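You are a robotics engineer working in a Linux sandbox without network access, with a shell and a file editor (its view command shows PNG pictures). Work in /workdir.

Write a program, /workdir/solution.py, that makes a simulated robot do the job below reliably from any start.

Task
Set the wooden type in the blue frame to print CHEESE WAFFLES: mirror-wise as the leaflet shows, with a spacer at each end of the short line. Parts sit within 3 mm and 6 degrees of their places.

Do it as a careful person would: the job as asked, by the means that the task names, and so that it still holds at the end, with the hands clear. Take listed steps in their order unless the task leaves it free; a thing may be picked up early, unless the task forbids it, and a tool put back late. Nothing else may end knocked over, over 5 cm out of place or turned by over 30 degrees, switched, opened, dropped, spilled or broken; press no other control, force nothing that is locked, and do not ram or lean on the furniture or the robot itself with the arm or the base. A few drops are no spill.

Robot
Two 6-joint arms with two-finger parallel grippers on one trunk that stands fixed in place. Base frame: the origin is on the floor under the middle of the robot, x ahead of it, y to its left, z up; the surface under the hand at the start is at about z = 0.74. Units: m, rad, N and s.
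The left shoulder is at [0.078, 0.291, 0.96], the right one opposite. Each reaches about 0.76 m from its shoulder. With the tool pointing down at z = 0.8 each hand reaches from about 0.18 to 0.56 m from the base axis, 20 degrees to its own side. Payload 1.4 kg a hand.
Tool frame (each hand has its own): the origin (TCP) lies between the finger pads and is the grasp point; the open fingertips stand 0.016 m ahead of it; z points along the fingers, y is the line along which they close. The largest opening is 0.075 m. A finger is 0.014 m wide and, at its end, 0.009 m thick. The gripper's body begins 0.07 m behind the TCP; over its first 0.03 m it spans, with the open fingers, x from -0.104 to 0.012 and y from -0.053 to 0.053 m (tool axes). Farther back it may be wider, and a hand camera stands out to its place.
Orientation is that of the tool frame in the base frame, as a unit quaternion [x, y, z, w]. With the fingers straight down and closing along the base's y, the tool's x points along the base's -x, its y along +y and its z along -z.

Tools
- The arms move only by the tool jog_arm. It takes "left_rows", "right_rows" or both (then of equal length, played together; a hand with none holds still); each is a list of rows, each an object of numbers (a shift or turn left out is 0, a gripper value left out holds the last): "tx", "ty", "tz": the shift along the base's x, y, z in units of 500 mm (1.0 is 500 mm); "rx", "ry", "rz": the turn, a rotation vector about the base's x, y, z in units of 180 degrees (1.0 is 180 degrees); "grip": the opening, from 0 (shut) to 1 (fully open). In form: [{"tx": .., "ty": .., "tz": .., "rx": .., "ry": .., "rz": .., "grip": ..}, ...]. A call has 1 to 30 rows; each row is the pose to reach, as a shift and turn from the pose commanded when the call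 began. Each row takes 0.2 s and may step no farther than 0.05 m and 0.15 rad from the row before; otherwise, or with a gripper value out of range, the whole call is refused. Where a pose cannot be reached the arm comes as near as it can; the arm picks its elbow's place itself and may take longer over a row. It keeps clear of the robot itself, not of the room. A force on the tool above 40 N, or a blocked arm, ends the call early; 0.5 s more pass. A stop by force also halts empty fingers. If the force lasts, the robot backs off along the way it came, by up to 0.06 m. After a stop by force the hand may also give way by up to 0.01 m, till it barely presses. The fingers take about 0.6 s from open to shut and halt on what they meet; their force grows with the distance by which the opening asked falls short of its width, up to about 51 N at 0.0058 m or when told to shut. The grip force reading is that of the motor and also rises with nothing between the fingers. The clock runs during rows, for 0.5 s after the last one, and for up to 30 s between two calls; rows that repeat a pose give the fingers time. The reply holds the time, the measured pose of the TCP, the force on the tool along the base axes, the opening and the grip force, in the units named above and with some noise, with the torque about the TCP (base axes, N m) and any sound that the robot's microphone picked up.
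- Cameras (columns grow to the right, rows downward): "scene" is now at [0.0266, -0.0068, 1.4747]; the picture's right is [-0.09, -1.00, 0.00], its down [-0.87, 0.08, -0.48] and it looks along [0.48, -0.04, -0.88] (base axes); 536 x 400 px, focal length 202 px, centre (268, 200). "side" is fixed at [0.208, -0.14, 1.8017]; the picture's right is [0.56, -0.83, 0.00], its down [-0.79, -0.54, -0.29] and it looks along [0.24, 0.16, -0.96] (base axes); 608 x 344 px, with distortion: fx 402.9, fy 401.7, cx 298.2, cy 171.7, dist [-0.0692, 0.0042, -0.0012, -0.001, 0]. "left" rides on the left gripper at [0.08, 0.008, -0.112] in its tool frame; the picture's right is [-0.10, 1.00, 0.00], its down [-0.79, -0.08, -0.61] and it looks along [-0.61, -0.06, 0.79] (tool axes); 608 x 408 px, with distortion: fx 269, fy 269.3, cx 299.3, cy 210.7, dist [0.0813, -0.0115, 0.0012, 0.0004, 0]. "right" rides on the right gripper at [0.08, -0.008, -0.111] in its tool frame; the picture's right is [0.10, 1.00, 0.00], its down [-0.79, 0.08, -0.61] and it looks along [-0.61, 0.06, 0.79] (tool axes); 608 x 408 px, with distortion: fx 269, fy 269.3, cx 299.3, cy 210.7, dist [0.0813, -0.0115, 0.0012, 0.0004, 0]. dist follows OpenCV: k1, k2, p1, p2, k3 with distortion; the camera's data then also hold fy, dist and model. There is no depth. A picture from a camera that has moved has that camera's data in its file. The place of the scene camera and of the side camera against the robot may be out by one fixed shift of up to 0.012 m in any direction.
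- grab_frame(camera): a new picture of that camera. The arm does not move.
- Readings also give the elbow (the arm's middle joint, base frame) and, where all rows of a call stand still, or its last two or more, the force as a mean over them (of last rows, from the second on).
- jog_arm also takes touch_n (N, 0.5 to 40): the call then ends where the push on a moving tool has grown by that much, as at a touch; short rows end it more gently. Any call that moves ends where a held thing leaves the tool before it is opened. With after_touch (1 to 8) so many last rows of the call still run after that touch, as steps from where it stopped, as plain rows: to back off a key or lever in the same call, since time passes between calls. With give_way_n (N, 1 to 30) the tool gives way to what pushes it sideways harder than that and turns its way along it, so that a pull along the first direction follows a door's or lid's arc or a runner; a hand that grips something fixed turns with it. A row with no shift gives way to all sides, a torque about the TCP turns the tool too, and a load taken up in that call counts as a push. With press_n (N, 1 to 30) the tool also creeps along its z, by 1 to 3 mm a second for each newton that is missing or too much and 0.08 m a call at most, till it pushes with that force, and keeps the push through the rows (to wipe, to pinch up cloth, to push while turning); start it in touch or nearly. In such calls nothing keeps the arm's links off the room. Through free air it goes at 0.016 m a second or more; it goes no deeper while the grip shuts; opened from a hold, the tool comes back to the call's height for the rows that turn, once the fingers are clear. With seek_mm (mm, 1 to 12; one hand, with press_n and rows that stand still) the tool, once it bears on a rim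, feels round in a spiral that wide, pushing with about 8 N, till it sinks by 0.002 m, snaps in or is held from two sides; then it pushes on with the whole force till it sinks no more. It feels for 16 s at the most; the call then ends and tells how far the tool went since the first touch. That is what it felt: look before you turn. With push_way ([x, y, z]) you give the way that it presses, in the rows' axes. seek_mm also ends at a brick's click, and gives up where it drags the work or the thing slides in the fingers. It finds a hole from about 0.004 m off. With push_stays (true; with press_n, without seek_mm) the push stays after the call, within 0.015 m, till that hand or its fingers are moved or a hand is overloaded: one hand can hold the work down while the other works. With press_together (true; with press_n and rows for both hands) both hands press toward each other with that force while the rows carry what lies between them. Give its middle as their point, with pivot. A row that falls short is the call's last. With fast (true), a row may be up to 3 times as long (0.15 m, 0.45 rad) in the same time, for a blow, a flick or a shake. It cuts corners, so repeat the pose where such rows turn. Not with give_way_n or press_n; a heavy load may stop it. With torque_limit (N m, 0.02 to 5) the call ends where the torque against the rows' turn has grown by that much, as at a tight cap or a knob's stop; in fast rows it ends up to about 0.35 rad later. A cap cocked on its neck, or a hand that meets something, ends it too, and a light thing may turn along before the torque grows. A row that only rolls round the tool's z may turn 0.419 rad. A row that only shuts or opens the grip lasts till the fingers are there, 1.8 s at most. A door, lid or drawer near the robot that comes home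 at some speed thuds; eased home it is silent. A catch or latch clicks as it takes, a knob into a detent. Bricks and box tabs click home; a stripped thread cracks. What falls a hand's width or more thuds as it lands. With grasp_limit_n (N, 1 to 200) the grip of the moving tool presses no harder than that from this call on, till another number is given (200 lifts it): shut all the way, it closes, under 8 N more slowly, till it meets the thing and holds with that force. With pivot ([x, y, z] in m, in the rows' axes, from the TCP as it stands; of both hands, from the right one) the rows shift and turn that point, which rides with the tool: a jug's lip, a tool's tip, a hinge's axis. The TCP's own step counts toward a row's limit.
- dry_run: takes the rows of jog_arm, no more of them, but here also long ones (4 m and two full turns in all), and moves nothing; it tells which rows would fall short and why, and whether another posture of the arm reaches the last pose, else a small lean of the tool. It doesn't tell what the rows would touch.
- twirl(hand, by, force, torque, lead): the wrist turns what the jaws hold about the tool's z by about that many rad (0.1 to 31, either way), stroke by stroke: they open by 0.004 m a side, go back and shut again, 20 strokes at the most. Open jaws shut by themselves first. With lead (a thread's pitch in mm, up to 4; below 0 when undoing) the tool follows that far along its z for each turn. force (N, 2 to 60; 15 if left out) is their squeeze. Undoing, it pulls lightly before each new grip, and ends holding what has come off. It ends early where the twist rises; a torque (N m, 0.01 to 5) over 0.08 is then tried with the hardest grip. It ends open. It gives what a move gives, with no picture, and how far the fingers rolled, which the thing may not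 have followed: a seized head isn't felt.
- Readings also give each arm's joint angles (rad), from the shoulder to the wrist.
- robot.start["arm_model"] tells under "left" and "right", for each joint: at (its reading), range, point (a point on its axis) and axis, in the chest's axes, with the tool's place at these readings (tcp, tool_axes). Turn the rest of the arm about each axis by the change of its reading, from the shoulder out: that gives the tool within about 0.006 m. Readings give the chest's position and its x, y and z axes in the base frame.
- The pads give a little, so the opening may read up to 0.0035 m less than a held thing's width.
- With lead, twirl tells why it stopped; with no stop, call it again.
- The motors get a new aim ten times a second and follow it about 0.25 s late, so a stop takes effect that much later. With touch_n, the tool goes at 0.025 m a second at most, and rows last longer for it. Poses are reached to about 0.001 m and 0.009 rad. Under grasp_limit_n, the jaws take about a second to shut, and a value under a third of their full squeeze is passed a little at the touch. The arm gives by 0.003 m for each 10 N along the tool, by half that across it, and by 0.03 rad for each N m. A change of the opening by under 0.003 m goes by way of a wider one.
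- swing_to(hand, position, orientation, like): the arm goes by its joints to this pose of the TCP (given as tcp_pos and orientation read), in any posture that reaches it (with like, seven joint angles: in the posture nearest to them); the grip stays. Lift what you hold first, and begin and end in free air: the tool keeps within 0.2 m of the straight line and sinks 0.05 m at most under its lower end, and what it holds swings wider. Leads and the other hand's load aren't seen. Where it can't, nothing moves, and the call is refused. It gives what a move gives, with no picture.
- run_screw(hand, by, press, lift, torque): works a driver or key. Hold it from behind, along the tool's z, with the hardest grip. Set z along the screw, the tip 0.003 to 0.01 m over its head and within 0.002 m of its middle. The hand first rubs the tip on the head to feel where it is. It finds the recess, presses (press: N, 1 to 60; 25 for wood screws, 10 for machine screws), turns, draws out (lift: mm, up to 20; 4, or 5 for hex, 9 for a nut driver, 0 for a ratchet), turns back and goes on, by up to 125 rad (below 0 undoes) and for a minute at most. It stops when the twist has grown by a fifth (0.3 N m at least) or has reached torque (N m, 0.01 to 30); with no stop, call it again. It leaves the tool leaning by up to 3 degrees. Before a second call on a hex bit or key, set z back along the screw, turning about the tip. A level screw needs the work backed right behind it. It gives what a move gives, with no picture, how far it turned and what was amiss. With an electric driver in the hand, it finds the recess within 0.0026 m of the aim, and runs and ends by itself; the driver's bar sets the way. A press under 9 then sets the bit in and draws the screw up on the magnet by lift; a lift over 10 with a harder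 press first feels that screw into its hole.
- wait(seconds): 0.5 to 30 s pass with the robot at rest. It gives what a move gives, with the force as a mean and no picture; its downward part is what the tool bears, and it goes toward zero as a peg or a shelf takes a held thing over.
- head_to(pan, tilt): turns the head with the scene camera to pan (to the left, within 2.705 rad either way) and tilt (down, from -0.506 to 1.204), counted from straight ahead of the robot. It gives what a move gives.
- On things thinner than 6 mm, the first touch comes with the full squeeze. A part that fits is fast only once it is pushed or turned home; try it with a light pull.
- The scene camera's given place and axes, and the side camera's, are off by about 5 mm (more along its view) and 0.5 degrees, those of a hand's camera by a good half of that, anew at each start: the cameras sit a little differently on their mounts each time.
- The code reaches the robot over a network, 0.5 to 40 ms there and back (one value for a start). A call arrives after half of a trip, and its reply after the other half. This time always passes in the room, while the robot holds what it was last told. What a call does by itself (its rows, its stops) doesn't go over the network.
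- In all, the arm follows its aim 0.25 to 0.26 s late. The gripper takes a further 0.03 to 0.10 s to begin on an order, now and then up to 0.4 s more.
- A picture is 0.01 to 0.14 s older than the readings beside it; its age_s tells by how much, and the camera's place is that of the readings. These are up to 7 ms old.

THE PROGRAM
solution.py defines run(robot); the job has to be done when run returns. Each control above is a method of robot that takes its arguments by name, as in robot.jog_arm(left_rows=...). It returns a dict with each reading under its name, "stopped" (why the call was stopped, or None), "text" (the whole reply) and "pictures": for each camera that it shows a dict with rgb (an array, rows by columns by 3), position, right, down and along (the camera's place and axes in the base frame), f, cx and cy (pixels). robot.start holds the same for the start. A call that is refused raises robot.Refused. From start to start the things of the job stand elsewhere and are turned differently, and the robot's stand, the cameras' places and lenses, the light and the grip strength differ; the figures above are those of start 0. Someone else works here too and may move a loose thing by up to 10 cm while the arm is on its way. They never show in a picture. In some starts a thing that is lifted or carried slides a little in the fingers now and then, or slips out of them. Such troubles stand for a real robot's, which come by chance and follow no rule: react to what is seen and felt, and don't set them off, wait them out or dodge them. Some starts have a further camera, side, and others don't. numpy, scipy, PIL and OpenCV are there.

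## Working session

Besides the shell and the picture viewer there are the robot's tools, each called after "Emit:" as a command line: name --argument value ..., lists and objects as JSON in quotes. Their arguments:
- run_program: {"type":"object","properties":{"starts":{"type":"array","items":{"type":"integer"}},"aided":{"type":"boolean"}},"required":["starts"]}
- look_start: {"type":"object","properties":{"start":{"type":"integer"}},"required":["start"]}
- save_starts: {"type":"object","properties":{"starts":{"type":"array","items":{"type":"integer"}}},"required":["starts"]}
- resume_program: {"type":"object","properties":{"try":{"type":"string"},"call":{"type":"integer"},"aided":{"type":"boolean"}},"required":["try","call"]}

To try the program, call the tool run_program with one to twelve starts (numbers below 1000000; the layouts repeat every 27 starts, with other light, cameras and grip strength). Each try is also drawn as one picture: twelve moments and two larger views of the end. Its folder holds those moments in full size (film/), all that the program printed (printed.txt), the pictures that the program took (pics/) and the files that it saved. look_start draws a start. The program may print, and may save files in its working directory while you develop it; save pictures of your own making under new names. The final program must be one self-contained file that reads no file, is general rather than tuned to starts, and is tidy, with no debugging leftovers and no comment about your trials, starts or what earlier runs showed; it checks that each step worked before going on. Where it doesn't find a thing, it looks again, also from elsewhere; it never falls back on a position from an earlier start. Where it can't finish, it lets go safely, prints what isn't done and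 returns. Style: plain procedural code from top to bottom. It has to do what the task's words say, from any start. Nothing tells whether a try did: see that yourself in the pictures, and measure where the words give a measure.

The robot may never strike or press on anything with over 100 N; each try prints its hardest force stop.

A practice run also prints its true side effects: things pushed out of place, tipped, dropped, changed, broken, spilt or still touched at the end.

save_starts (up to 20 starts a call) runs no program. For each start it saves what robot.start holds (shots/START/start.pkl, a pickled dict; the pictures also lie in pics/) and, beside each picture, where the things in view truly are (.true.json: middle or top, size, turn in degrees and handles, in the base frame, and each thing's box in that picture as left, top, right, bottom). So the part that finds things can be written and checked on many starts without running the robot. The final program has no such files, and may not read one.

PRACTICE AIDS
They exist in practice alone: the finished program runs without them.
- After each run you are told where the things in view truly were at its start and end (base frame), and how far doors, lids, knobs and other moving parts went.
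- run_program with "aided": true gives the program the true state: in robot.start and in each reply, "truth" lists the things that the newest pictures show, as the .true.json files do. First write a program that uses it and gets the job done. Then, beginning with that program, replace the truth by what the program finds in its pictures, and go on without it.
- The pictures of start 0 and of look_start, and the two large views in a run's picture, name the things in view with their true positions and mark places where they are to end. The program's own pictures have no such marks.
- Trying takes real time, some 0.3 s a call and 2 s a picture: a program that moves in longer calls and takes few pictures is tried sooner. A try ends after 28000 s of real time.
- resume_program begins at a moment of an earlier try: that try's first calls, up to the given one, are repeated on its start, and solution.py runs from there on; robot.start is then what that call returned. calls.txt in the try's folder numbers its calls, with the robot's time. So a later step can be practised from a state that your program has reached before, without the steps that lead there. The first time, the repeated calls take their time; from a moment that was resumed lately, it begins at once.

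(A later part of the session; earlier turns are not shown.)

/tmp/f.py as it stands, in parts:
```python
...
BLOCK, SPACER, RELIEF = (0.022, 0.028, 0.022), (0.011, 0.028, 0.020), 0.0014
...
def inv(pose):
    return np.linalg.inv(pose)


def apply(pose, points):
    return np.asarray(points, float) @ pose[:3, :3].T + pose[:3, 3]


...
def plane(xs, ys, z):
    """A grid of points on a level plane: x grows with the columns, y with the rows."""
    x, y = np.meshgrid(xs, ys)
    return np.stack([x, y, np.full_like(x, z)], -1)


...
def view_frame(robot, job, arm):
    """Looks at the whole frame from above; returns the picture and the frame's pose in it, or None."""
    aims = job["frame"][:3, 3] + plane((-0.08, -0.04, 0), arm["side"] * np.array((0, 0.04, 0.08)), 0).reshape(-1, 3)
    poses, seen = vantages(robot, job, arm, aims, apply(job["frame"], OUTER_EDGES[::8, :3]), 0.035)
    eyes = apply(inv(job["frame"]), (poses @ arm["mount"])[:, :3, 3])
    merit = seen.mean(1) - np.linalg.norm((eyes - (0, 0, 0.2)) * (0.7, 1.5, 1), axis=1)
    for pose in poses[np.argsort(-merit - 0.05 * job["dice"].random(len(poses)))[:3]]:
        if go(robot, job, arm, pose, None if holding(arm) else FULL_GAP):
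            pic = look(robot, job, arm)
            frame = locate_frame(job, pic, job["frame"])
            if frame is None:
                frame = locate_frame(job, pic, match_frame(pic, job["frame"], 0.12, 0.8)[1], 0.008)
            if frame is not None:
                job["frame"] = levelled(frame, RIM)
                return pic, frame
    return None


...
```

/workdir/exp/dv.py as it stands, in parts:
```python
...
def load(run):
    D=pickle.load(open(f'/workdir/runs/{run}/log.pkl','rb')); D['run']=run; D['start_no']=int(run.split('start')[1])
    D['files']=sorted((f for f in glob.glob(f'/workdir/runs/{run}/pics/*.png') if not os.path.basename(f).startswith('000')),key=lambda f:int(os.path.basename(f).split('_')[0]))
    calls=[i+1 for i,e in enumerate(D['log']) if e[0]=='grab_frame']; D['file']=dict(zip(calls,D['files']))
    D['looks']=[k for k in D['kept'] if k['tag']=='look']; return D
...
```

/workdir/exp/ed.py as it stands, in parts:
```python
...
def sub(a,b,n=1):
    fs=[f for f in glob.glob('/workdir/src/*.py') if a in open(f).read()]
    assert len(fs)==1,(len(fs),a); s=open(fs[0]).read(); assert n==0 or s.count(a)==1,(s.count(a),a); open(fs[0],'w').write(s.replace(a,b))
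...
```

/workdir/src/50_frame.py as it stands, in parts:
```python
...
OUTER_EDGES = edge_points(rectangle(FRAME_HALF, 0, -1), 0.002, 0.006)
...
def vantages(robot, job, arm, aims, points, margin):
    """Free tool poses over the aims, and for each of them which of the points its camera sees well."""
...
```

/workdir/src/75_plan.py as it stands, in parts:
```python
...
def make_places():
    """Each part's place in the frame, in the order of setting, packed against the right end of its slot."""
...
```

```bash
cd /workdir; awk '{c=substr($1,2)+0} c>=630 && c<=690' runs/038_start726/notes.txt | grep "PROOF\|TAKE\|place F" | cut -c1-150; cat exp/pv.py; ls runs/038_start726/pics | tail -22; grep -n "in place F" runs/038_start726/notes.txt | head -4
```

```text
[630 1160s]   in place F 0.94 -0.2 0.6
[630 1160s]   in place F 0.65 -0.6 0.4
[630 1160s] PROOF [ 0.1  0.2  0.   0.   0.   0.   0.  -0.2 -0.4  0.2  0.4  nan  0.2  0.2 -0.2]
[632 1162s]   in place F 0.95 -0.2 0.4
[632 1162s]   in place F 0.69 -0.4 0.4
[632 1162s] PROOF [-0.2  0.   0.   0.   0.   0.   0.  -0.2 -0.4  0.2  0.2  nan  0.4  0.2 -0.2]
[634 1164s]   in place F 0.94 -0.2 0.6
[634 1164s]   in place F 0.65 -0.6 0.4
[634 1164s] PROOF [-0.1  0.2  0.2  0.   0.   0.   0.  -0.3 -0.4  0.4  0.4  nan  0.2  0.2 -0.2]
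[636 1166s]   in place F 0.95 -0.2 0.4
[636 1166s]   in place F 0.68 -0.4 0.4
[636 1166s] PROOF [-0.   0.   0.  -0.2  0.   0.   0.  -0.2 -0.4  0.2  0.2  nan  0.4  0.2 -0.2]
[636 1166s] TAKE OUT S (place 7 of WAFFLES)
[656 1202s]   in place F 0.95 -0.2 0.4
[656 1202s]   in place F 0.77 -0.4 0.4
[656 1202s] PROOF [-0.1  0.2  0.   0.   0.   0.   0.2 -0.1 -0.4  0.2  0.2  0.2  0.4  0. ]
[681 1251s]   in place F 0.95 -0.2 0.6
[681 1251s]   in place F 0.77 0.0 0.4
[681 1251s] PROOF [-0.3  0.   0.  -0.2  0.   0.   0.2 -0.2 -0.4  0.2  0.4  0.2  0.4  0.4 -0.2]
import sys,glob,cv2,os,numpy as np
d='/workdir/runs/'+sys.argv[1]; T=[]; cols=int(sys.argv[2])
grabs=[int(l.split()[0]) for l in open(d+'/calls.txt') if 'grab' in l]
fs=sorted([f for f in glob.glob(d+'/pics/*.png') if '/000_' not in f],key=lambda f:int(os.path.basename(f).split('_')[0])); assert len(fs)==len(grabs),(len(fs),len(grabs))
for c in sys.argv[3:]:
    f=fs[grabs.index(int(c))]; im=cv2.resize(cv2.imread(f),(608,408))[:330].copy(); cv2.putText(im,c+' '+f.split('/')[-1],(4,14),0,.5,(0,255,255)); T.append(im)
while len(T)%cols: T.append(T[0]*0)
im=np.vstack([np.hstack(T[i:i+cols]) for i in range(0,len(T),cols)])
if cols>2: im=cv2.resize(im,None,fx=.8,fy=.8,interpolation=cv2.INTER_AREA)
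cv2.imwrite('/workdir/view/a.png',im)
684_right.json
684_right.png
686_right.json
686_right.png
688_right.json
688_right.png
690_right.json
690_right.png
692_right.json
692_right.png
706_right.json
706_right.png
712_right.json
712_right.png
715_right.json
715_right.png
725_right.json
725_right.png
736_right.json
736_right.png
738_right.json
738_right.png
250:[439 807s]   in place F 0.94 0.0 0.4
274:[479 885s]   in place F 0.94 -0.8 0.0
350:[583 1072s]   in place F 0.94 -0.2 0.4
351:[583 1072s]   in place F 0.57 -0.4 0.6
```

```bash
cd /workdir; python3 exp/pv.py 038_start726 2 479 583 589 681; python3 - <<'EOF'
import cv2
im=cv2.imread('/workdir/view/a.png'); print(im.shape)
import numpy as np
T=[]
for r in range(2):
    for c in range(2):
        t=im[r*330:(r+1)*330,c*608:(c+1)*608]
        T.append(cv2.resize(t[0:220,150:450],None,fx=2.2,fy=2.2,interpolation=cv2.INTER_CUBIC))
cv2.imwrite('/workdir/view/a.png',np.vstack([np.hstack(T[:2]),np.hstack(T[2:])]))
EOF
```

```text
(660, 1216, 3)
```

View /workdir/view/a.png

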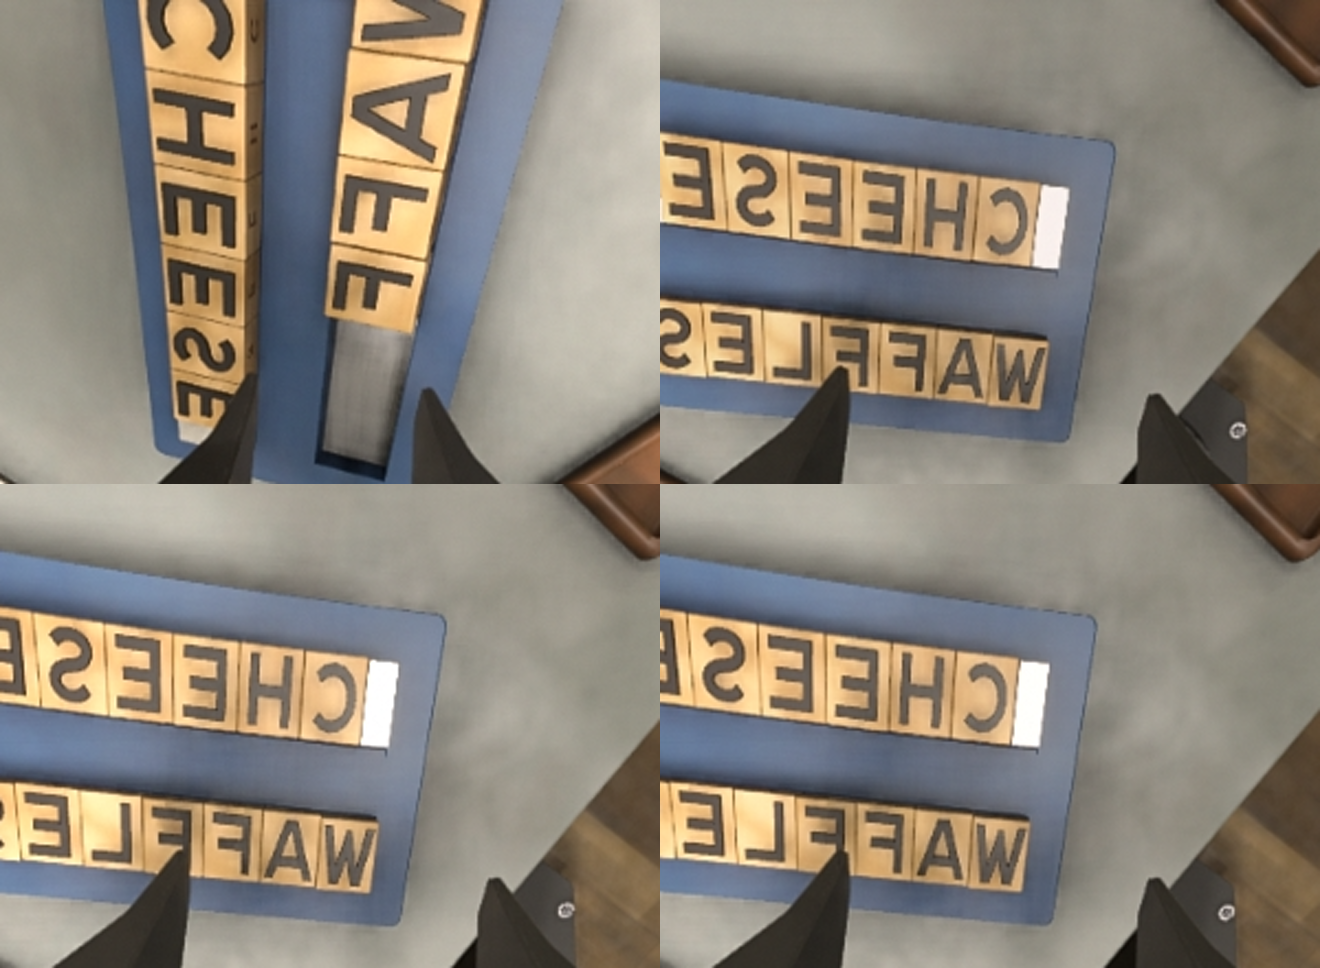

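```bash
cd /workdir; cat exp/dv.py | head -60; cat exp/devtail.py | head -80; grep -n "view_frame" src/*.py; grep -n "^OUTER_EDGES\|^SLOT_EDGES\|^BLOCK\|^SPACER\|^RIM\|SLOT_DEPTH =" src/*.py; grep -c DROPPED runs/0[23]*/notes.txt | grep -v ":0"
```

```text
import pickle,glob,sys,os,json,time
import numpy as np
np.set_printoptions(precision=2,suppress=True,linewidth=220,legacy='1.25')
def note(*a): pass
def keep(*a,**k): pass
exec(''.join(open(f).read() for f in sorted(glob.glob('/workdir/src/[0-9]*.py'))))
TRUTH=pickle.load(open('/workdir/exp/truth.pkl','rb'))
def load(run):
    D=pickle.load(open(f'/workdir/runs/{run}/log.pkl','rb')); D['run']=run; D['start_no']=int(run.split('start')[1])
    D['files']=sorted((f for f in glob.glob(f'/workdir/runs/{run}/pics/*.png') if not os.path.basename(f).startswith('000')),key=lambda f:int(os.path.basename(f).split('_')[0]))
    calls=[i+1 for i,e in enumerate(D['log']) if e[0]=='grab_frame']; D['file']=dict(zip(calls,D['files']))
    D['looks']=[k for k in D['kept'] if k['tag']=='look']; return D
def rawpic(D,call):
    p=list(D['log'][call-1][2]['pictures'].values())[0]; return dict(p,rgb=cv2.imread(D['file'][call])[...,::-1].copy())
def getpic(D,k):
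    arm=k['arm']; pic=hand_picture(arm,rawpic(D,k['call']),arm['gap']); x,y=k['job']['frame'][:2,3]
    balance(pic, x + np.arange(-0.12, 0.24, 0.005), y + np.arange(-0.48, 0.48, 0.005)); return pic
def truth(D):
    return [('_' if 'spacer' in t['name'] else t['name'][7].upper(),level(*t['centre'][:2],.745 if t['centre'][2]>.7535 else .74,np.radians(t['yaw']))) for t in TRUTH[D['start_no']%27] if 'frame' not in t['name']]
def u8(a): return np.clip(a,0,255).astype(np.uint8)
def sheet(tiles,n,name='a',scale=1):
    tiles=[u8(t) for t in tiles]; tiles+=[0*tiles[0]]*(-len(tiles)%n)
    im=np.vstack([np.hstack(tiles[i:i+n]) for i in range(0,len(tiles),n)])
    cv2.imwrite(f'/workdir/view/{name}.png',cv2.resize(im,None,fx=scale,fy=scale,interpolation=cv2.INTER_AREA if scale<1 else cv2.INTER_CUBIC)[...,::-1])
def outline(im,pic,kind,pose,col,z=1,org=(0,0)):
    c=(project(pic,apply(pose,SHAPES[kind]['corners']))-org+.5)*z-.5
    for f in FACES: cv2.polylines(im,[np.round(c[list(f)]*16).astype(np.int32)],True,col,1,cv2.LINE_AA,4)
def fit_tile(D,k,half=70,z=3,draw=True):
    pic=getpic(D,k); P=k['fit']['pose'] if k['fit'] else k['guess']; u=project(pic,apply(P,[0,0,.01])); org=np.round(u).astype(int)-half
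    im=cv2.resize(u8(cv2.getRectSubPix(pic['rgb'],(2*half,2*half),tuple(org+half-.5))),None,fx=z,fy=z,interpolation=cv2.INTER_CUBIC)
    if draw: outline(im,pic,k['kind'],P,(0,255,0),z,org)
    cv2.putText(im,str(k['call']),(4,14),0,.5,(255,255,0)); return im
def fits(D): return [k for k in D['kept'] if k['tag']=='fit']
def moves(D):
    """per jog: side, commanded joint rows, motors before/after, call number"""
    cmd={}; mot={n:motor_angles(D['start'],n,s) for n,s in (('left',1),('right',-1))}; out=[]
    for i,(name,k,r) in enumerate(D['log']):
        if isinstance(r,str) or name=='grab_frame': continue
        if name=='swing_to':
            P=shift(*k['position']); P[:3,:3]=Rotation.from_quat(k['orientation']).as_matrix(); cmd[k['hand']]=P
        if name=='jog_arm':
            n='left' if 'left_rows' in k else 'right'; s=1 if n=='left' else -1
            if cmd.get(n) is not None:
                Ps=[cmd[n]]
                for row in k[n+'_rows']:
                    P=twist([0,0,0]+[row[a]*np.pi for a in ('rx','ry','rz')])@cmd[n]; P[:3,3]=cmd[n][:3,3]+[row[a]*.5 for a in ('tx','ty','tz')]; Ps.append(P)
                cmd[n]=None if r['stopped'] else Ps[-1]
                if not r['stopped']: out.append(dict(call=i+1,side=s,cmd=inverse(s,np.array(Ps)),q0=mot[n],q1=motor_angles(r,n,s),force=np.array(r[n+'_force']),gap=r[n+'_finger_gap']))
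        for n,s in (('left',1),('right',-1)):
            if n+'_joint angles' in r: mot[n]=motor_angles(r,n,s)
    return out
I=lambda a,s=1e3:' '.join(f'{x*s:4.1f}' for x in a)
def true_frame(D,like):
    f=[t for t in TRUTH[D['start_no']%27] if 'frame' in t['name']][0]; F=level(*f['centre'][:2],RIM,np.radians(f['yaw']))
    return F if F[:3,0]@like[:3,0]>0 else F@turn(2,np.pi)
def true_rel(D,k):
    """true offset of the part (nearest to the estimate) from its place, and tilt"""
    T=[t for t in D['log'][k['call']-1][2].get('truth',[]) if 'frame' not in t['name']]
    if not T: return np.zeros(3)*np.nan,0
    F=true_frame(D,k['frame']); h=np.array((0,0,.0117 if k['kind']!='_' else .01))


# ---- development harness
import copy as _copy, pickle as _pickle, time as _time, os as _os, traceback as _tb
np.set_printoptions(precision=4, suppress=True, linewidth=220, legacy='1.25')
_LOG, _KEPT, _CLOCK = [], [], [0, 0.0]
_NOTES = open('notes.txt', 'w')
def note(*a):
    print(f"[{_CLOCK[0]} {_CLOCK[1]:.0f}s]", *[round(float(x), 4) if isinstance(x, (float, np.floating)) else x for x in a], flush=True, file=_NOTES)
def keep(tag, **k):
    if 'pic' in k: k['pic'] = {a: b for a, b in k['pic'].items() if a not in ('rgb', 'free')}
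    if 'job' in k: k['job'] = {a: b for a, b in k['job'].items() if a not in ('ground', 'off_trays', 'arms', 'dice')}
    _KEPT.append(dict(_copy.deepcopy(k), tag=tag, call=_CLOCK[0]))
class _Rec:
    def __init__(s, r): s.r = r; s.start = r.start; s.Refused = r.Refused
    def __getattr__(s, n):
        def f(**k):
            _CLOCK[0] += 1
            try: out = getattr(s.r, n)(**k)
            except s.Refused as e:
                _LOG.append((n, k, str(e))); note('REFUSED', n, e); raise
            _CLOCK[1] = out.get('time_s', _CLOCK[1])
            _LOG.append((n, k, dict({a: b for a, b in out.items() if a != 'text'}, pictures={c: {a: b for a, b in p.items() if a != 'rgb'} for c, p in out.get('pictures', {}).items()})))
            if out.get('stopped'): note('STOPPED', n, out['stopped'])
            return out
        return f
_run = run
def run(robot):
    t = _time.process_time()
    try: _run(_Rec(robot))
    finally:
        note('cpu', _time.process_time() - t)
        if not _os.environ.get('REPLAY'): _pickle.dump(dict(start=robot.start, log=_LOG, kept=_KEPT), open('log.pkl', 'wb'))
src/80_handle.py:244:def view_frame(robot, job, arm):
src/80_handle.py:349:            if not (rise(robot, arm, 0.03) and view_frame(robot, job, arm) and apart(before, job["frame"]) < 0.005
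src/80_handle.py:396:        view = view_frame(robot, job, arm) if faulty.any() else None
src/10_head.py:20:FRAME_HALF, SLOT_HALF, SLOT_DEPTH = (0.0942, 0.058), (0.0783, 0.0145), 0.010
src/10_head.py:21:BLOCK, SPACER, RELIEF = (0.022, 0.028, 0.022), (0.011, 0.028, 0.020), 0.0014
src/50_frame.py:9:OUTER_EDGES = edge_points(rectangle(FRAME_HALF, 0, -1), 0.002, 0.006)
src/50_frame.py:10:SLOT_EDGES = np.vstack([edge_points(rectangle(SLOT_HALF, y, 1), 0.002, 0.003) for _, y in LINES])
src/60_parts.py:69:SPACER_FACE = plane(np.linspace(-0.003, 0.003, 3), np.linspace(-0.011, 0.011, 8), SPACER[2]).reshape(-1, 3)
src/60_parts.py:70:SPACER_TOP = box_masks(0, 0, 7.5, 24)[:30]
src/60_parts.py:71:SPACER_STEPS = np.array(
runs/020_start259/notes.txt:1
runs/023_start264/notes.txt:1
```

```bash
cd /workdir/exp; cat > z54.py <<'EOF'
from dv import *
import types
done=set()
for d in sorted(glob.glob('../runs/03[0678]_start*')+glob.glob('../runs/031_start*'),reverse=True):
    run=os.path.basename(d); n=int(run.split('start')[1])%27
    if n in done or not os.path.exists(d+'/log.pkl'): continue
    done.add(n); D=load(run); k=D['looks'][-1]; job=dict(k['job']); arm=k['arm']
    robot=types.SimpleNamespace(start=D['start'])
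    aims = job["frame"][:3, 3] + plane((-0.08, -0.04, 0), arm["side"] * np.array((0, 0.04, 0.08)), 0).reshape(-1, 3)
    ol=OUTER_EDGES[::8,:3]; places=make_places()
    tops=[apply(p['pose'],(0,y,BLOCK[2])) for p in places for y in (-.008,.008)]
    poses,seen=vantages(robot,job,arm,aims,apply(job['frame'],np.vstack([ol,*tops])),.035)
    eyes = apply(inv(job["frame"]), (poses @ arm["mount"])[:, :3, 3])
    base=seen[:,:len(ol)].mean(1)-np.linalg.norm((eyes - (0, 0, 0.2)) * (0.7, 1.5, 1), axis=1)
    hid=(~seen[:,len(ol):]); 
    a=np.argsort(-base)[:3]; b=np.argsort(-base+.1*hid.sum(1))[:3]
    # worst single place
    worst=min(((~hid[:,2*i:2*i+2].any(1)).sum(),i) for i in range(15))
    print(n,len(poses),'old hidden',hid[a].sum(1),'new',hid[b].sum(1),'outline %.2f->%.2f'%(seen[a[0],:len(ol)].mean(),seen[b[0],:len(ol)].mean()),'eye',(eyes[a[0]]*1e3).round(),(eyes[b[0]]*1e3).round(),worst,flush=True)
EOF
python3 z54.py
```

```text
5 390 old hidden [0 0 0] new [0 0 0] outline 1.00->1.00 eye [-63. -16. 300.] [-63. -16. 300.] (196, 8)
16 495 old hidden [0 0 0] new [0 0 0] outline 1.00->1.00 eye [ 64.   9. 300.] [ 64.   9. 300.] (260, 14)
21 718 old hidden [0 0 0] new [0 0 0] outline 1.00->1.00 eye [132. -15. 240.] [132. -15. 240.] (333, 7)
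18 496 old hidden [0 0 0] new [0 0 0] outline 0.96->0.96 eye [-83. -65. 240.] [-83. -65. 240.] (241, 0)
11 707 old hidden [0 0 0] new [0 0 0] outline 1.00->1.00 eye [128. -30. 240.] [128. -30. 240.] (340, 7)
6 620 old hidden [0 0 0] new [0 0 0] outline 1.00->1.00 eye [  0. -95. 300.] [  0. -95. 300.] (296, 0)
26 610 old hidden [0 2 0] new [0 0 0] outline 0.96->0.96 eye [130.  11. 300.] [130.  11. 300.] (275, 7)
24 651 old hidden [3 0 0] new [0 0 0] outline 0.92->1.00 eye [ 46.  19. 240.] [143. -59. 300.] (279, 14)
23 608 old hidden [0 0 0] new [0 0 0] outline 1.00->1.00 eye [161.   2. 300.] [161.   2. 300.] (259, 7)
22 544 old hidden [4 4 0] new [0 0 0] outline 0.80->1.00 eye [ 38. -10. 240.] [ -50. -161.  300.] (207, 7)
20 561 old hidden [2 0 1] new [0 0 0] outline 0.96->0.96 eye [ 96. -69. 240.] [131. -79. 240.] (246, 7)
19 667 old hidden [0 0 0] new [0 0 0] outline 1.00->1.00 eye [121.   6. 300.] [121.   6. 300.] (273, 7)
17 606 old hidden [0 0 3] new [0 0 0] outline 1.00->1.00 eye [ 32. -78. 300.] [ 32. -78. 300.] (265, 7)
14 691 old hidden [0 0 4] new [0 0 0] outline 1.00->1.00 eye [162.  10. 300.] [162.  10. 300.] (264, 7)
13 560 old hidden [0 0 0] new [0 0 0] outline 0.96->0.96 eye [-130.  -11.  300.] [-130.  -11.  300.] (219, 0)
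9 511 old hidden [0 0 0] new [0 0 0] outline 1.00->1.00 eye [119. -90. 240.] [119. -90. 240.] (204, 7)
8 474 old hidden [0 0 0] new [0 0 0] outline 0.92->0.92 eye [-91.   1. 240.] [-91.   1. 240.] (225, 0)
7 663 old hidden [0 0 0] new [0 0 0] outline 0.96->0.96 eye [132. -11. 240.] [132. -11. 240.] (303, 7)
4 579 old hidden [0 3 0] new [0 0 0] outline 1.00->1.00 eye [125.  28. 300.] [125.  28. 300.] (277, 7)
3 621 old hidden [0 0 3] new [0 0 0] outline 1.00->1.00 eye [160.  11. 300.] [160.  11. 300.] (244, 7)
1 609 old hidden [0 0 1] new [0 0 0] outline 1.00->1.00 eye [120. -86. 240.] [120. -86. 240.] (266, 7)
0 589 old hidden [0 0 2] new [0 0 0] outline 1.00->1.00 eye [ 45. -82. 300.] [ 45. -82. 300.] (271, 7)
25 586 old hidden [0 0 0] new [0 0 0] outline 1.00->1.00 eye [ 84.  11. 300.] [ 84.  11. 300.] (269, 7)
15 557 old hidden [0 0 0] new [0 0 0] outline 1.00->1.00 eye [135. -83. 300.] [135. -83. 300.] (201, 7)
12 499 old hidden [1 0 0] new [0 0 0] outline 0.92->1.00 eye [  9. -50. 300.] [  -7. -139.  240.] (189, 0)
10 609 old hidden [0 0 0] new [0 0 0] outline 0.92->0.92 eye [ 45. -60. 240.] [ 45. -60. 240.] (254, 7)
2 438 old hidden [0 0 0] new [0 0 0] outline 1.00->1.00 eye [133. -67. 300.] [133. -67. 300.] (216, 7)
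```

```bash
cd /workdir; cat > /tmp/e2.py <<'EOF'
from ed import *
sub('''def view_frame(robot, job, arm):
    """Looks at the whole frame from above; returns the picture and the frame's pose in it, or None."""
''','''def view_frame(robot, job, arm, places=()):
    """Looks at the whole frame from above, so that the fingers hide none of these places; returns the
    picture and the frame's pose in it, or None."""
''')
sub('''    poses, seen = vantages(robot, job, arm, aims, apply(job["frame"], OUTER_EDGES[::8, :3]), 0.035)
    eyes = apply(inv(job["frame"]), (poses @ arm["mount"])[:, :3, 3])
    merit = seen.mean(1) - np.linalg.norm((eyes - (0, 0, 0.2)) * (0.7, 1.5, 1), axis=1)
''','''    outline = OUTER_EDGES[::8, :3]
    tops = [apply(place["pose"], (0, y, BLOCK[2])) for place in places for y in (-0.008, 0.008)]
    poses, seen = vantages(robot, job, arm, aims, apply(job["frame"], np.vstack([outline, *tops])), 0.035)
    eyes = apply(inv(job["frame"]), (poses @ arm["mount"])[:, :3, 3])
    merit = (seen[:, :len(outline)].mean(1) - 0.1 * (~seen[:, len(outline):]).sum(1)
             - np.linalg.norm((eyes - (0, 0, 0.2)) * (0.7, 1.5, 1), axis=1))
''')
sub('''        view = view_frame(robot, job, arm) if faulty.any() else None
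''','''        view = view_frame(robot, job, arm, list(itertools.compress(places, faulty))) if faulty.any() else None
''')
EOF
PYTHONPATH=exp python3 /tmp/e2.py && python3 build.py final /tmp/f.py && python3 exp/lint.py /tmp/f.py; cat src/10_head.py src/20_arm.py
```

```text
1740 lines
unused top []
unused keys []
long []
no doc ['turn', 'blend', 'look']
"""Sets wooden type in the blue frame so that it prints CHEESE WAFFLES.

Poses are 4x4 matrices in the base frame. A part's axes: x across its width, y to
the head of its letter, z up, with the origin in the middle of its underside. The
frame's axes: x along the slots, y to the head of the page, origin on its top face.
"""
import functools
import itertools

import cv2
import numpy as np
from scipy.optimize import least_squares
from scipy.spatial.transform import Rotation

# The lines in the leaflet's order. Each is set from right to left; '_' is a spacer.
LINES = (("_CHEESE_", 0.027), ("WAFFLES", -0.027))

# Heights of the table, a tray's floor and wall and the frame's top, and the sizes of things (m).
TABLE, TRAY, TRAY_WALL, RIM = 0.740, 0.745, 0.755, 0.762
FRAME_HALF, SLOT_HALF, SLOT_DEPTH = (0.0942, 0.058), (0.0783, 0.0145), 0.010
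BLOCK, SPACER, RELIEF = (0.022, 0.028, 0.022), (0.011, 0.028, 0.020), 0.0014
LEAFLET_HALF = 0.21

# An arm's build, and for each joint its range, give and friction (rad) and its stiffness (N m / rad).
UPPER, FORE, BEND, WRIST, HAND, OFFSET = 0.264, 0.252, 0.2415, 0.074, 0.166, 0.044
LOW = np.array([-2.5, -1.53, 0.45, -1.53, -1.53, -2.059])
HIGH = np.array([2.5, 2.05, 3.05, 1.53, 1.53, 2.059])
PARKED = np.array([0.0, -1.0, 2.0, 1.45, 0.0, 0.0])
BACKLASH = np.array([3.0, 1.5, 0.4, 1.2, 2.3, 1.3]) * 1e-3
FRICTION = np.array([[-7, -28, -17, -15, -16, -16], [7, 25, 14, 10, 15, 16]]) * 1e-3
SAG = np.array([0, 8, -16, 28, 0, 0]) * 1e-3
STIFFNESS = np.array([80, 80, 80, 10, 10, 10])
FULL_GAP, TIP = 0.075, 0.016
STILL = [(0, 0, 0, 0, 0, 0)]


# ---------------------------------------------------------------- geometry

def shift(x, y, z):
    pose = np.eye(4)
    pose[:3, 3] = x, y, z
    return pose


def turn(axis, angle):
    pose = np.zeros(np.shape(angle) + (4, 4)) + np.eye(4)
    i, j = (axis + 1) % 3, (axis + 2) % 3
    pose[..., i, i] = pose[..., j, j] = np.cos(angle)
    pose[..., j, i], pose[..., i, j] = np.sin(angle), -np.sin(angle)
    return pose


def twist(six):
    pose = shift(*six[:3])
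    pose[:3, :3] = cv2.Rodrigues(np.array(six[3:], float))[0]
    return pose


def untwist(pose):
    return np.r_[pose[:3, 3], Rotation.from_matrix(pose[:3, :3]).as_rotvec()]


def inv(pose):
    return np.linalg.inv(pose)


def apply(pose, points):
    return np.asarray(points, float) @ pose[:3, :3].T + pose[:3, 3]


def step(to, start):
    """Shift and rotation vector, in base axes, that lead from one pose to another."""
    spin = Rotation.from_matrix(to[:3, :3] @ start[:3, :3].T).as_rotvec()
    return np.r_[to[:3, 3] - start[:3, 3], spin]


def blend(start, to, share):
    change = step(to, start) * share
    pose = twist(np.r_[0, 0, 0, change[3:]]) @ start
    pose[:3, 3] = start[:3, 3] + change[:3]
    return pose


def heading(pose):
    return np.arctan2(pose[1, 0], pose[0, 0])


def level(x, y, z, yaw):
    return shift(x, y, z) @ turn(2, yaw)


def levelled(pose, z):
    return level(*pose[:2, 3], z, heading(pose))


def apart(a, b):
    return np.linalg.norm(a[:2, 3] - b[:2, 3])


def outside(pose, half, points):
    """How far points lie outside a level rectangle; below zero inside it."""
    return (np.abs(apply(inv(pose), points)[..., :2]) - half).max(-1)


def pointing_down(yaw, pitch=0.0, roll=0.0):
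    return turn(2, yaw) @ np.diag([-1.0, 1, -1, 1]) @ turn(1, pitch) @ turn(0, roll)


# ---------------------------------------------------------------- the arms

def forward(side, q):
    """The tool's pose at these link angles; side is 1 for the left arm and -1 for the right."""
    q = np.moveaxis(q, -1, 0)
    return (shift(0.06, 0.3 * side, 0.96) @ turn(2, q[0]) @ shift(0.02, 0, 0) @ turn(1, q[1])
            @ shift(0, 0, UPPER) @ turn(1, q[2] - BEND) @ shift(0, 0, FORE) @ turn(1, q[3] + BEND)
            @ shift(0, 0, WRIST) @ turn(0, q[4]) @ shift(0, 0, HAND) @ turn(2, q[5])
            @ shift(OFFSET, 0, 0))


def inverse(side, poses):
    """The link angles, elbow up, that bring the tool to poses."""
    x, z = poses[..., :3, 0], poses[..., :3, 2]
    wrist = poses[..., :3, 3] - OFFSET * x - HAND * z - (0.06, 0.3 * side, 0.96)
    slew = np.arctan2(wrist[..., 1], wrist[..., 0])
    c, s = np.cos(slew), np.sin(slew)
    lean = np.arcsin(np.clip(s * z[..., 0] - c * z[..., 1], -1, 1))
    dip = np.arctan2(c * z[..., 0] + s * z[..., 1], z[..., 2]) % (2 * np.pi)
    out = np.hypot(wrist[..., 0], wrist[..., 1]) - 0.02 - WRIST * np.sin(dip)
    up = wrist[..., 2] - WRIST * np.cos(dip)
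    elbow = np.arccos(np.clip((out**2 + up**2 - UPPER**2 - FORE**2) / (2 * UPPER * FORE), -1, 1))
    shoulder = np.arctan2(out, up) - np.arctan2(FORE * np.sin(elbow), UPPER + FORE * np.cos(elbow))
    along, across = c * x[..., 0] + s * x[..., 1], c * x[..., 1] - s * x[..., 0]
    roll = np.arctan2(
        np.sin(lean) * (along * np.sin(dip) + x[..., 2] * np.cos(dip)) + across * np.cos(lean),
        along * np.cos(dip) - x[..., 2] * np.sin(dip))
    return np.stack([slew, shoulder, elbow + BEND, dip - shoulder - elbow - BEND, lean, roll], -1)


def motor_angles(reply, name, side):
    a = reply[name + "_joint angles"]
    return np.array([-side * a[0], a[1], a[3], a[4], -side * (a[5] - np.pi / 2), -side * a[6]])


def make_arm(robot, name, side):
    mount = (shift(0.0801, 0.0079 * side, -0.1113) @ turn(1, -0.6565) @ turn(0, 0.06 * side)
             @ turn(2, np.pi / 2 + 0.082 * side))
    return dict(name=name, side=side, mount=mount, offset=np.zeros(6), sag=SAG.copy(),
                lead=FRICTION.copy(), play=np.zeros(6), command=None, gap=FULL_GAP, squeeze=0.0,
                motors=motor_angles(robot.start, name, side), parked=False)


def bias(arm, q):
    """How far the links stand from their motors' readings: fixed offsets, and sag under weight."""
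    upper = q[..., 1]
    fore = upper + q[..., 2] - BEND
    dip = upper + q[..., 2] + q[..., 3]
    load = [0 * dip, np.sin(upper), np.sin(fore), np.sin(dip), np.sin(q[..., 4]) * np.cos(dip), 0 * dip]
    return arm["offset"] + arm["sag"] * np.stack(load, -1)


def links(arm):
    return arm["motors"] + arm["play"] + bias(arm, arm["motors"])


def tool_pose(arm):
    return forward(arm["side"], links(arm))


def joint_room(arm, q):
    motors = q - bias(arm, q)
    return np.minimum(np.minimum(motors - LOW, HIGH - motors).min(-1), q[..., 2] - LOW[2] + 0.05)


def take_readings(arm, reply):
    motors = motor_angles(reply, arm["name"], arm["side"])
    arm["play"] = np.clip(arm["play"] - (motors - arm["motors"]), -BACKLASH, BACKLASH)
    arm.update(motors=motors, gap=reply[arm["name"] + "_finger_gap"], squeeze=reply[arm["name"] + "_grasp_force"])


def jog(robot, arm, changes, gap=None, **options):
    """Plays rows, given as shifts and turns from the commanded pose; False if they were stopped or fell short."""
    scaled = np.array(changes) / (0.5, 0.5, 0.5, np.pi, np.pi, np.pi)
    rows = [dict(zip(("tx", "ty", "tz", "rx", "ry", "rz"), row)) for row in scaled.tolist()]
    if gap is not None:
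        rows = [dict(row, grip=min(1.0, gap / FULL_GAP)) for row in rows]
    try:
        reply = robot.jog_arm(**{arm["name"] + "_rows": rows}, **options)
    except robot.Refused:
        return False
    take_readings(arm, reply)
    note("SHORT", *[v for k, v in reply.items() if "out of reach" in k]) if any("out of reach" in k for k in reply) else 0
    return not (reply["stopped"] or any("out of reach" in key for key in reply))


def swing(robot, arm, motors):
    """A move to an absolute pose, after which the commanded pose is known."""
    pose = forward(arm["side"], np.clip(motors, LOW + 0.02, HIGH - 0.02))
    quaternion = Rotation.from_matrix(pose[:3, :3]).as_quat()
    try:
        reply = robot.swing_to(hand=arm["name"], position=pose[:3, 3].tolist(), orientation=quaternion.tolist())
    except robot.Refused:
        arm["command"] = forward(arm["side"], arm["motors"])
        return
    take_readings(arm, reply)
    arm["command"] = forward(arm["side"], arm["motors"]) if reply["stopped"] else pose


def regain(robot, arm):
    """After a move that was cut short: rise into free air and take both arms in hand again."""
    lift = np.clip(RIM + 0.075 - tool_pose(arm)[2, 3], 0, 0.07)
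    jog(robot, arm, [(0, 0, lift * k / 4, 0, 0, 0) for k in (1, 2, 3, 4, 4)])
    for each in (arm["other"], arm):
        swing(robot, each, each["motors"])
    jog(robot, arm, STILL)


def follow(robot, arm, path, gap=None, touching=False):
    """Runs through link angles, one set a row. Each motor is led ahead by its joint's friction
    and backlash; the lead is learnt from where the free moves come to rest."""
    side, start = arm["side"], links(arm)
    path = np.array(path)
    still = np.abs(path - start).max(0) < 0.0012
    way, poses = np.sign(path[-1] - start), []
    for before, q in zip(np.r_[[start], path], path):
        way = np.where(np.abs(q - before) > 3e-4, np.sign(q - before), way)
        moving = q - bias(arm, q) + way * BACKLASH + np.where(way > 0, arm["lead"][1], arm["lead"][0])
        aim = np.clip(np.where(still, arm["motors"] + arm["lead"].mean(0), moving), LOW + 0.004, HIGH - 0.004)
        poses.append(forward(side, aim))
    poses.append(poses[-1])
    arm["parked"], done = False, True
    for first in range(0, len(poses), 30):
        batch = poses[first:first + 30]
        strides = np.array([step(b, a) for a, b in zip([arm["command"]] + batch, batch)])
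        fast = (np.linalg.norm(strides.reshape(-1, 2, 3), axis=2) > (0.048, 0.145)).any()
        done = jog(robot, arm, [step(pose, arm["command"]) for pose in batch], gap, fast=bool(fast))
        arm["command"] = batch[-1]
        if not done:
            break
    if not done or (np.abs(step(forward(side, path[-1]), tool_pose(arm))) > (0.035,) * 3 + (0.15,) * 3).any():
        regain(robot, arm)
        return False
    if not touching and path[-1, 1] > PARKED[1] + 0.3 and np.abs(aim - arm["motors"]).max() < 0.07:
        for j in np.flatnonzero((path[-1] - path[max(0, len(path) - 6)]) * way > 0.008):
            lead = arm["lead"][int(way[j] > 0)]
            lead[j] += 0.4 * np.clip(aim[j] - arm["motors"][j] - lead[j], -0.02, 0.02)
    return True


def eased(rows):
    return (1 - np.cos(np.pi * np.arange(1, rows + 1) / rows)) / 2


def straight(arm, start, to, pace=0.015):
    """Link angles along a straight line of the tool."""
    change = step(to, start)
    rows = int(max(np.linalg.norm(change[:3]) / pace, np.linalg.norm(change[3:]) / (4.5 * pace))) + 2
    return list(inverse(arm["side"], np.array([blend(start, to, share) for share in eased(rows)])))


def go_straight(robot, arm, to, gap=None, touching=False, pace=0.015):
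    return follow(robot, arm, straight(arm, tool_pose(arm), to, pace), gap, touching)


def relax(robot, arm):
    """Takes back the aim to where the arm stands, so that it neither presses nor creeps."""
    return follow(robot, arm, [links(arm)], touching=True)


def pushing(arm, pose, force):
    """The aim at which the soft arm, when something holds it at a pose, pushes there with a force."""
    side, q = arm["side"], inverse(arm["side"], pose)
    tips = np.array([apply(forward(side, q + nudge), (0, 0, TIP)) for nudge in np.eye(7, 6, -1) * 1e-5])
    return forward(side, q + (tips[1:] - tips[0]) / 1e-5 @ force / STIFFNESS)


def set_gap(robot, arm, gap):
    if not jog(robot, arm, STILL, gap):
        regain(robot, arm)
```

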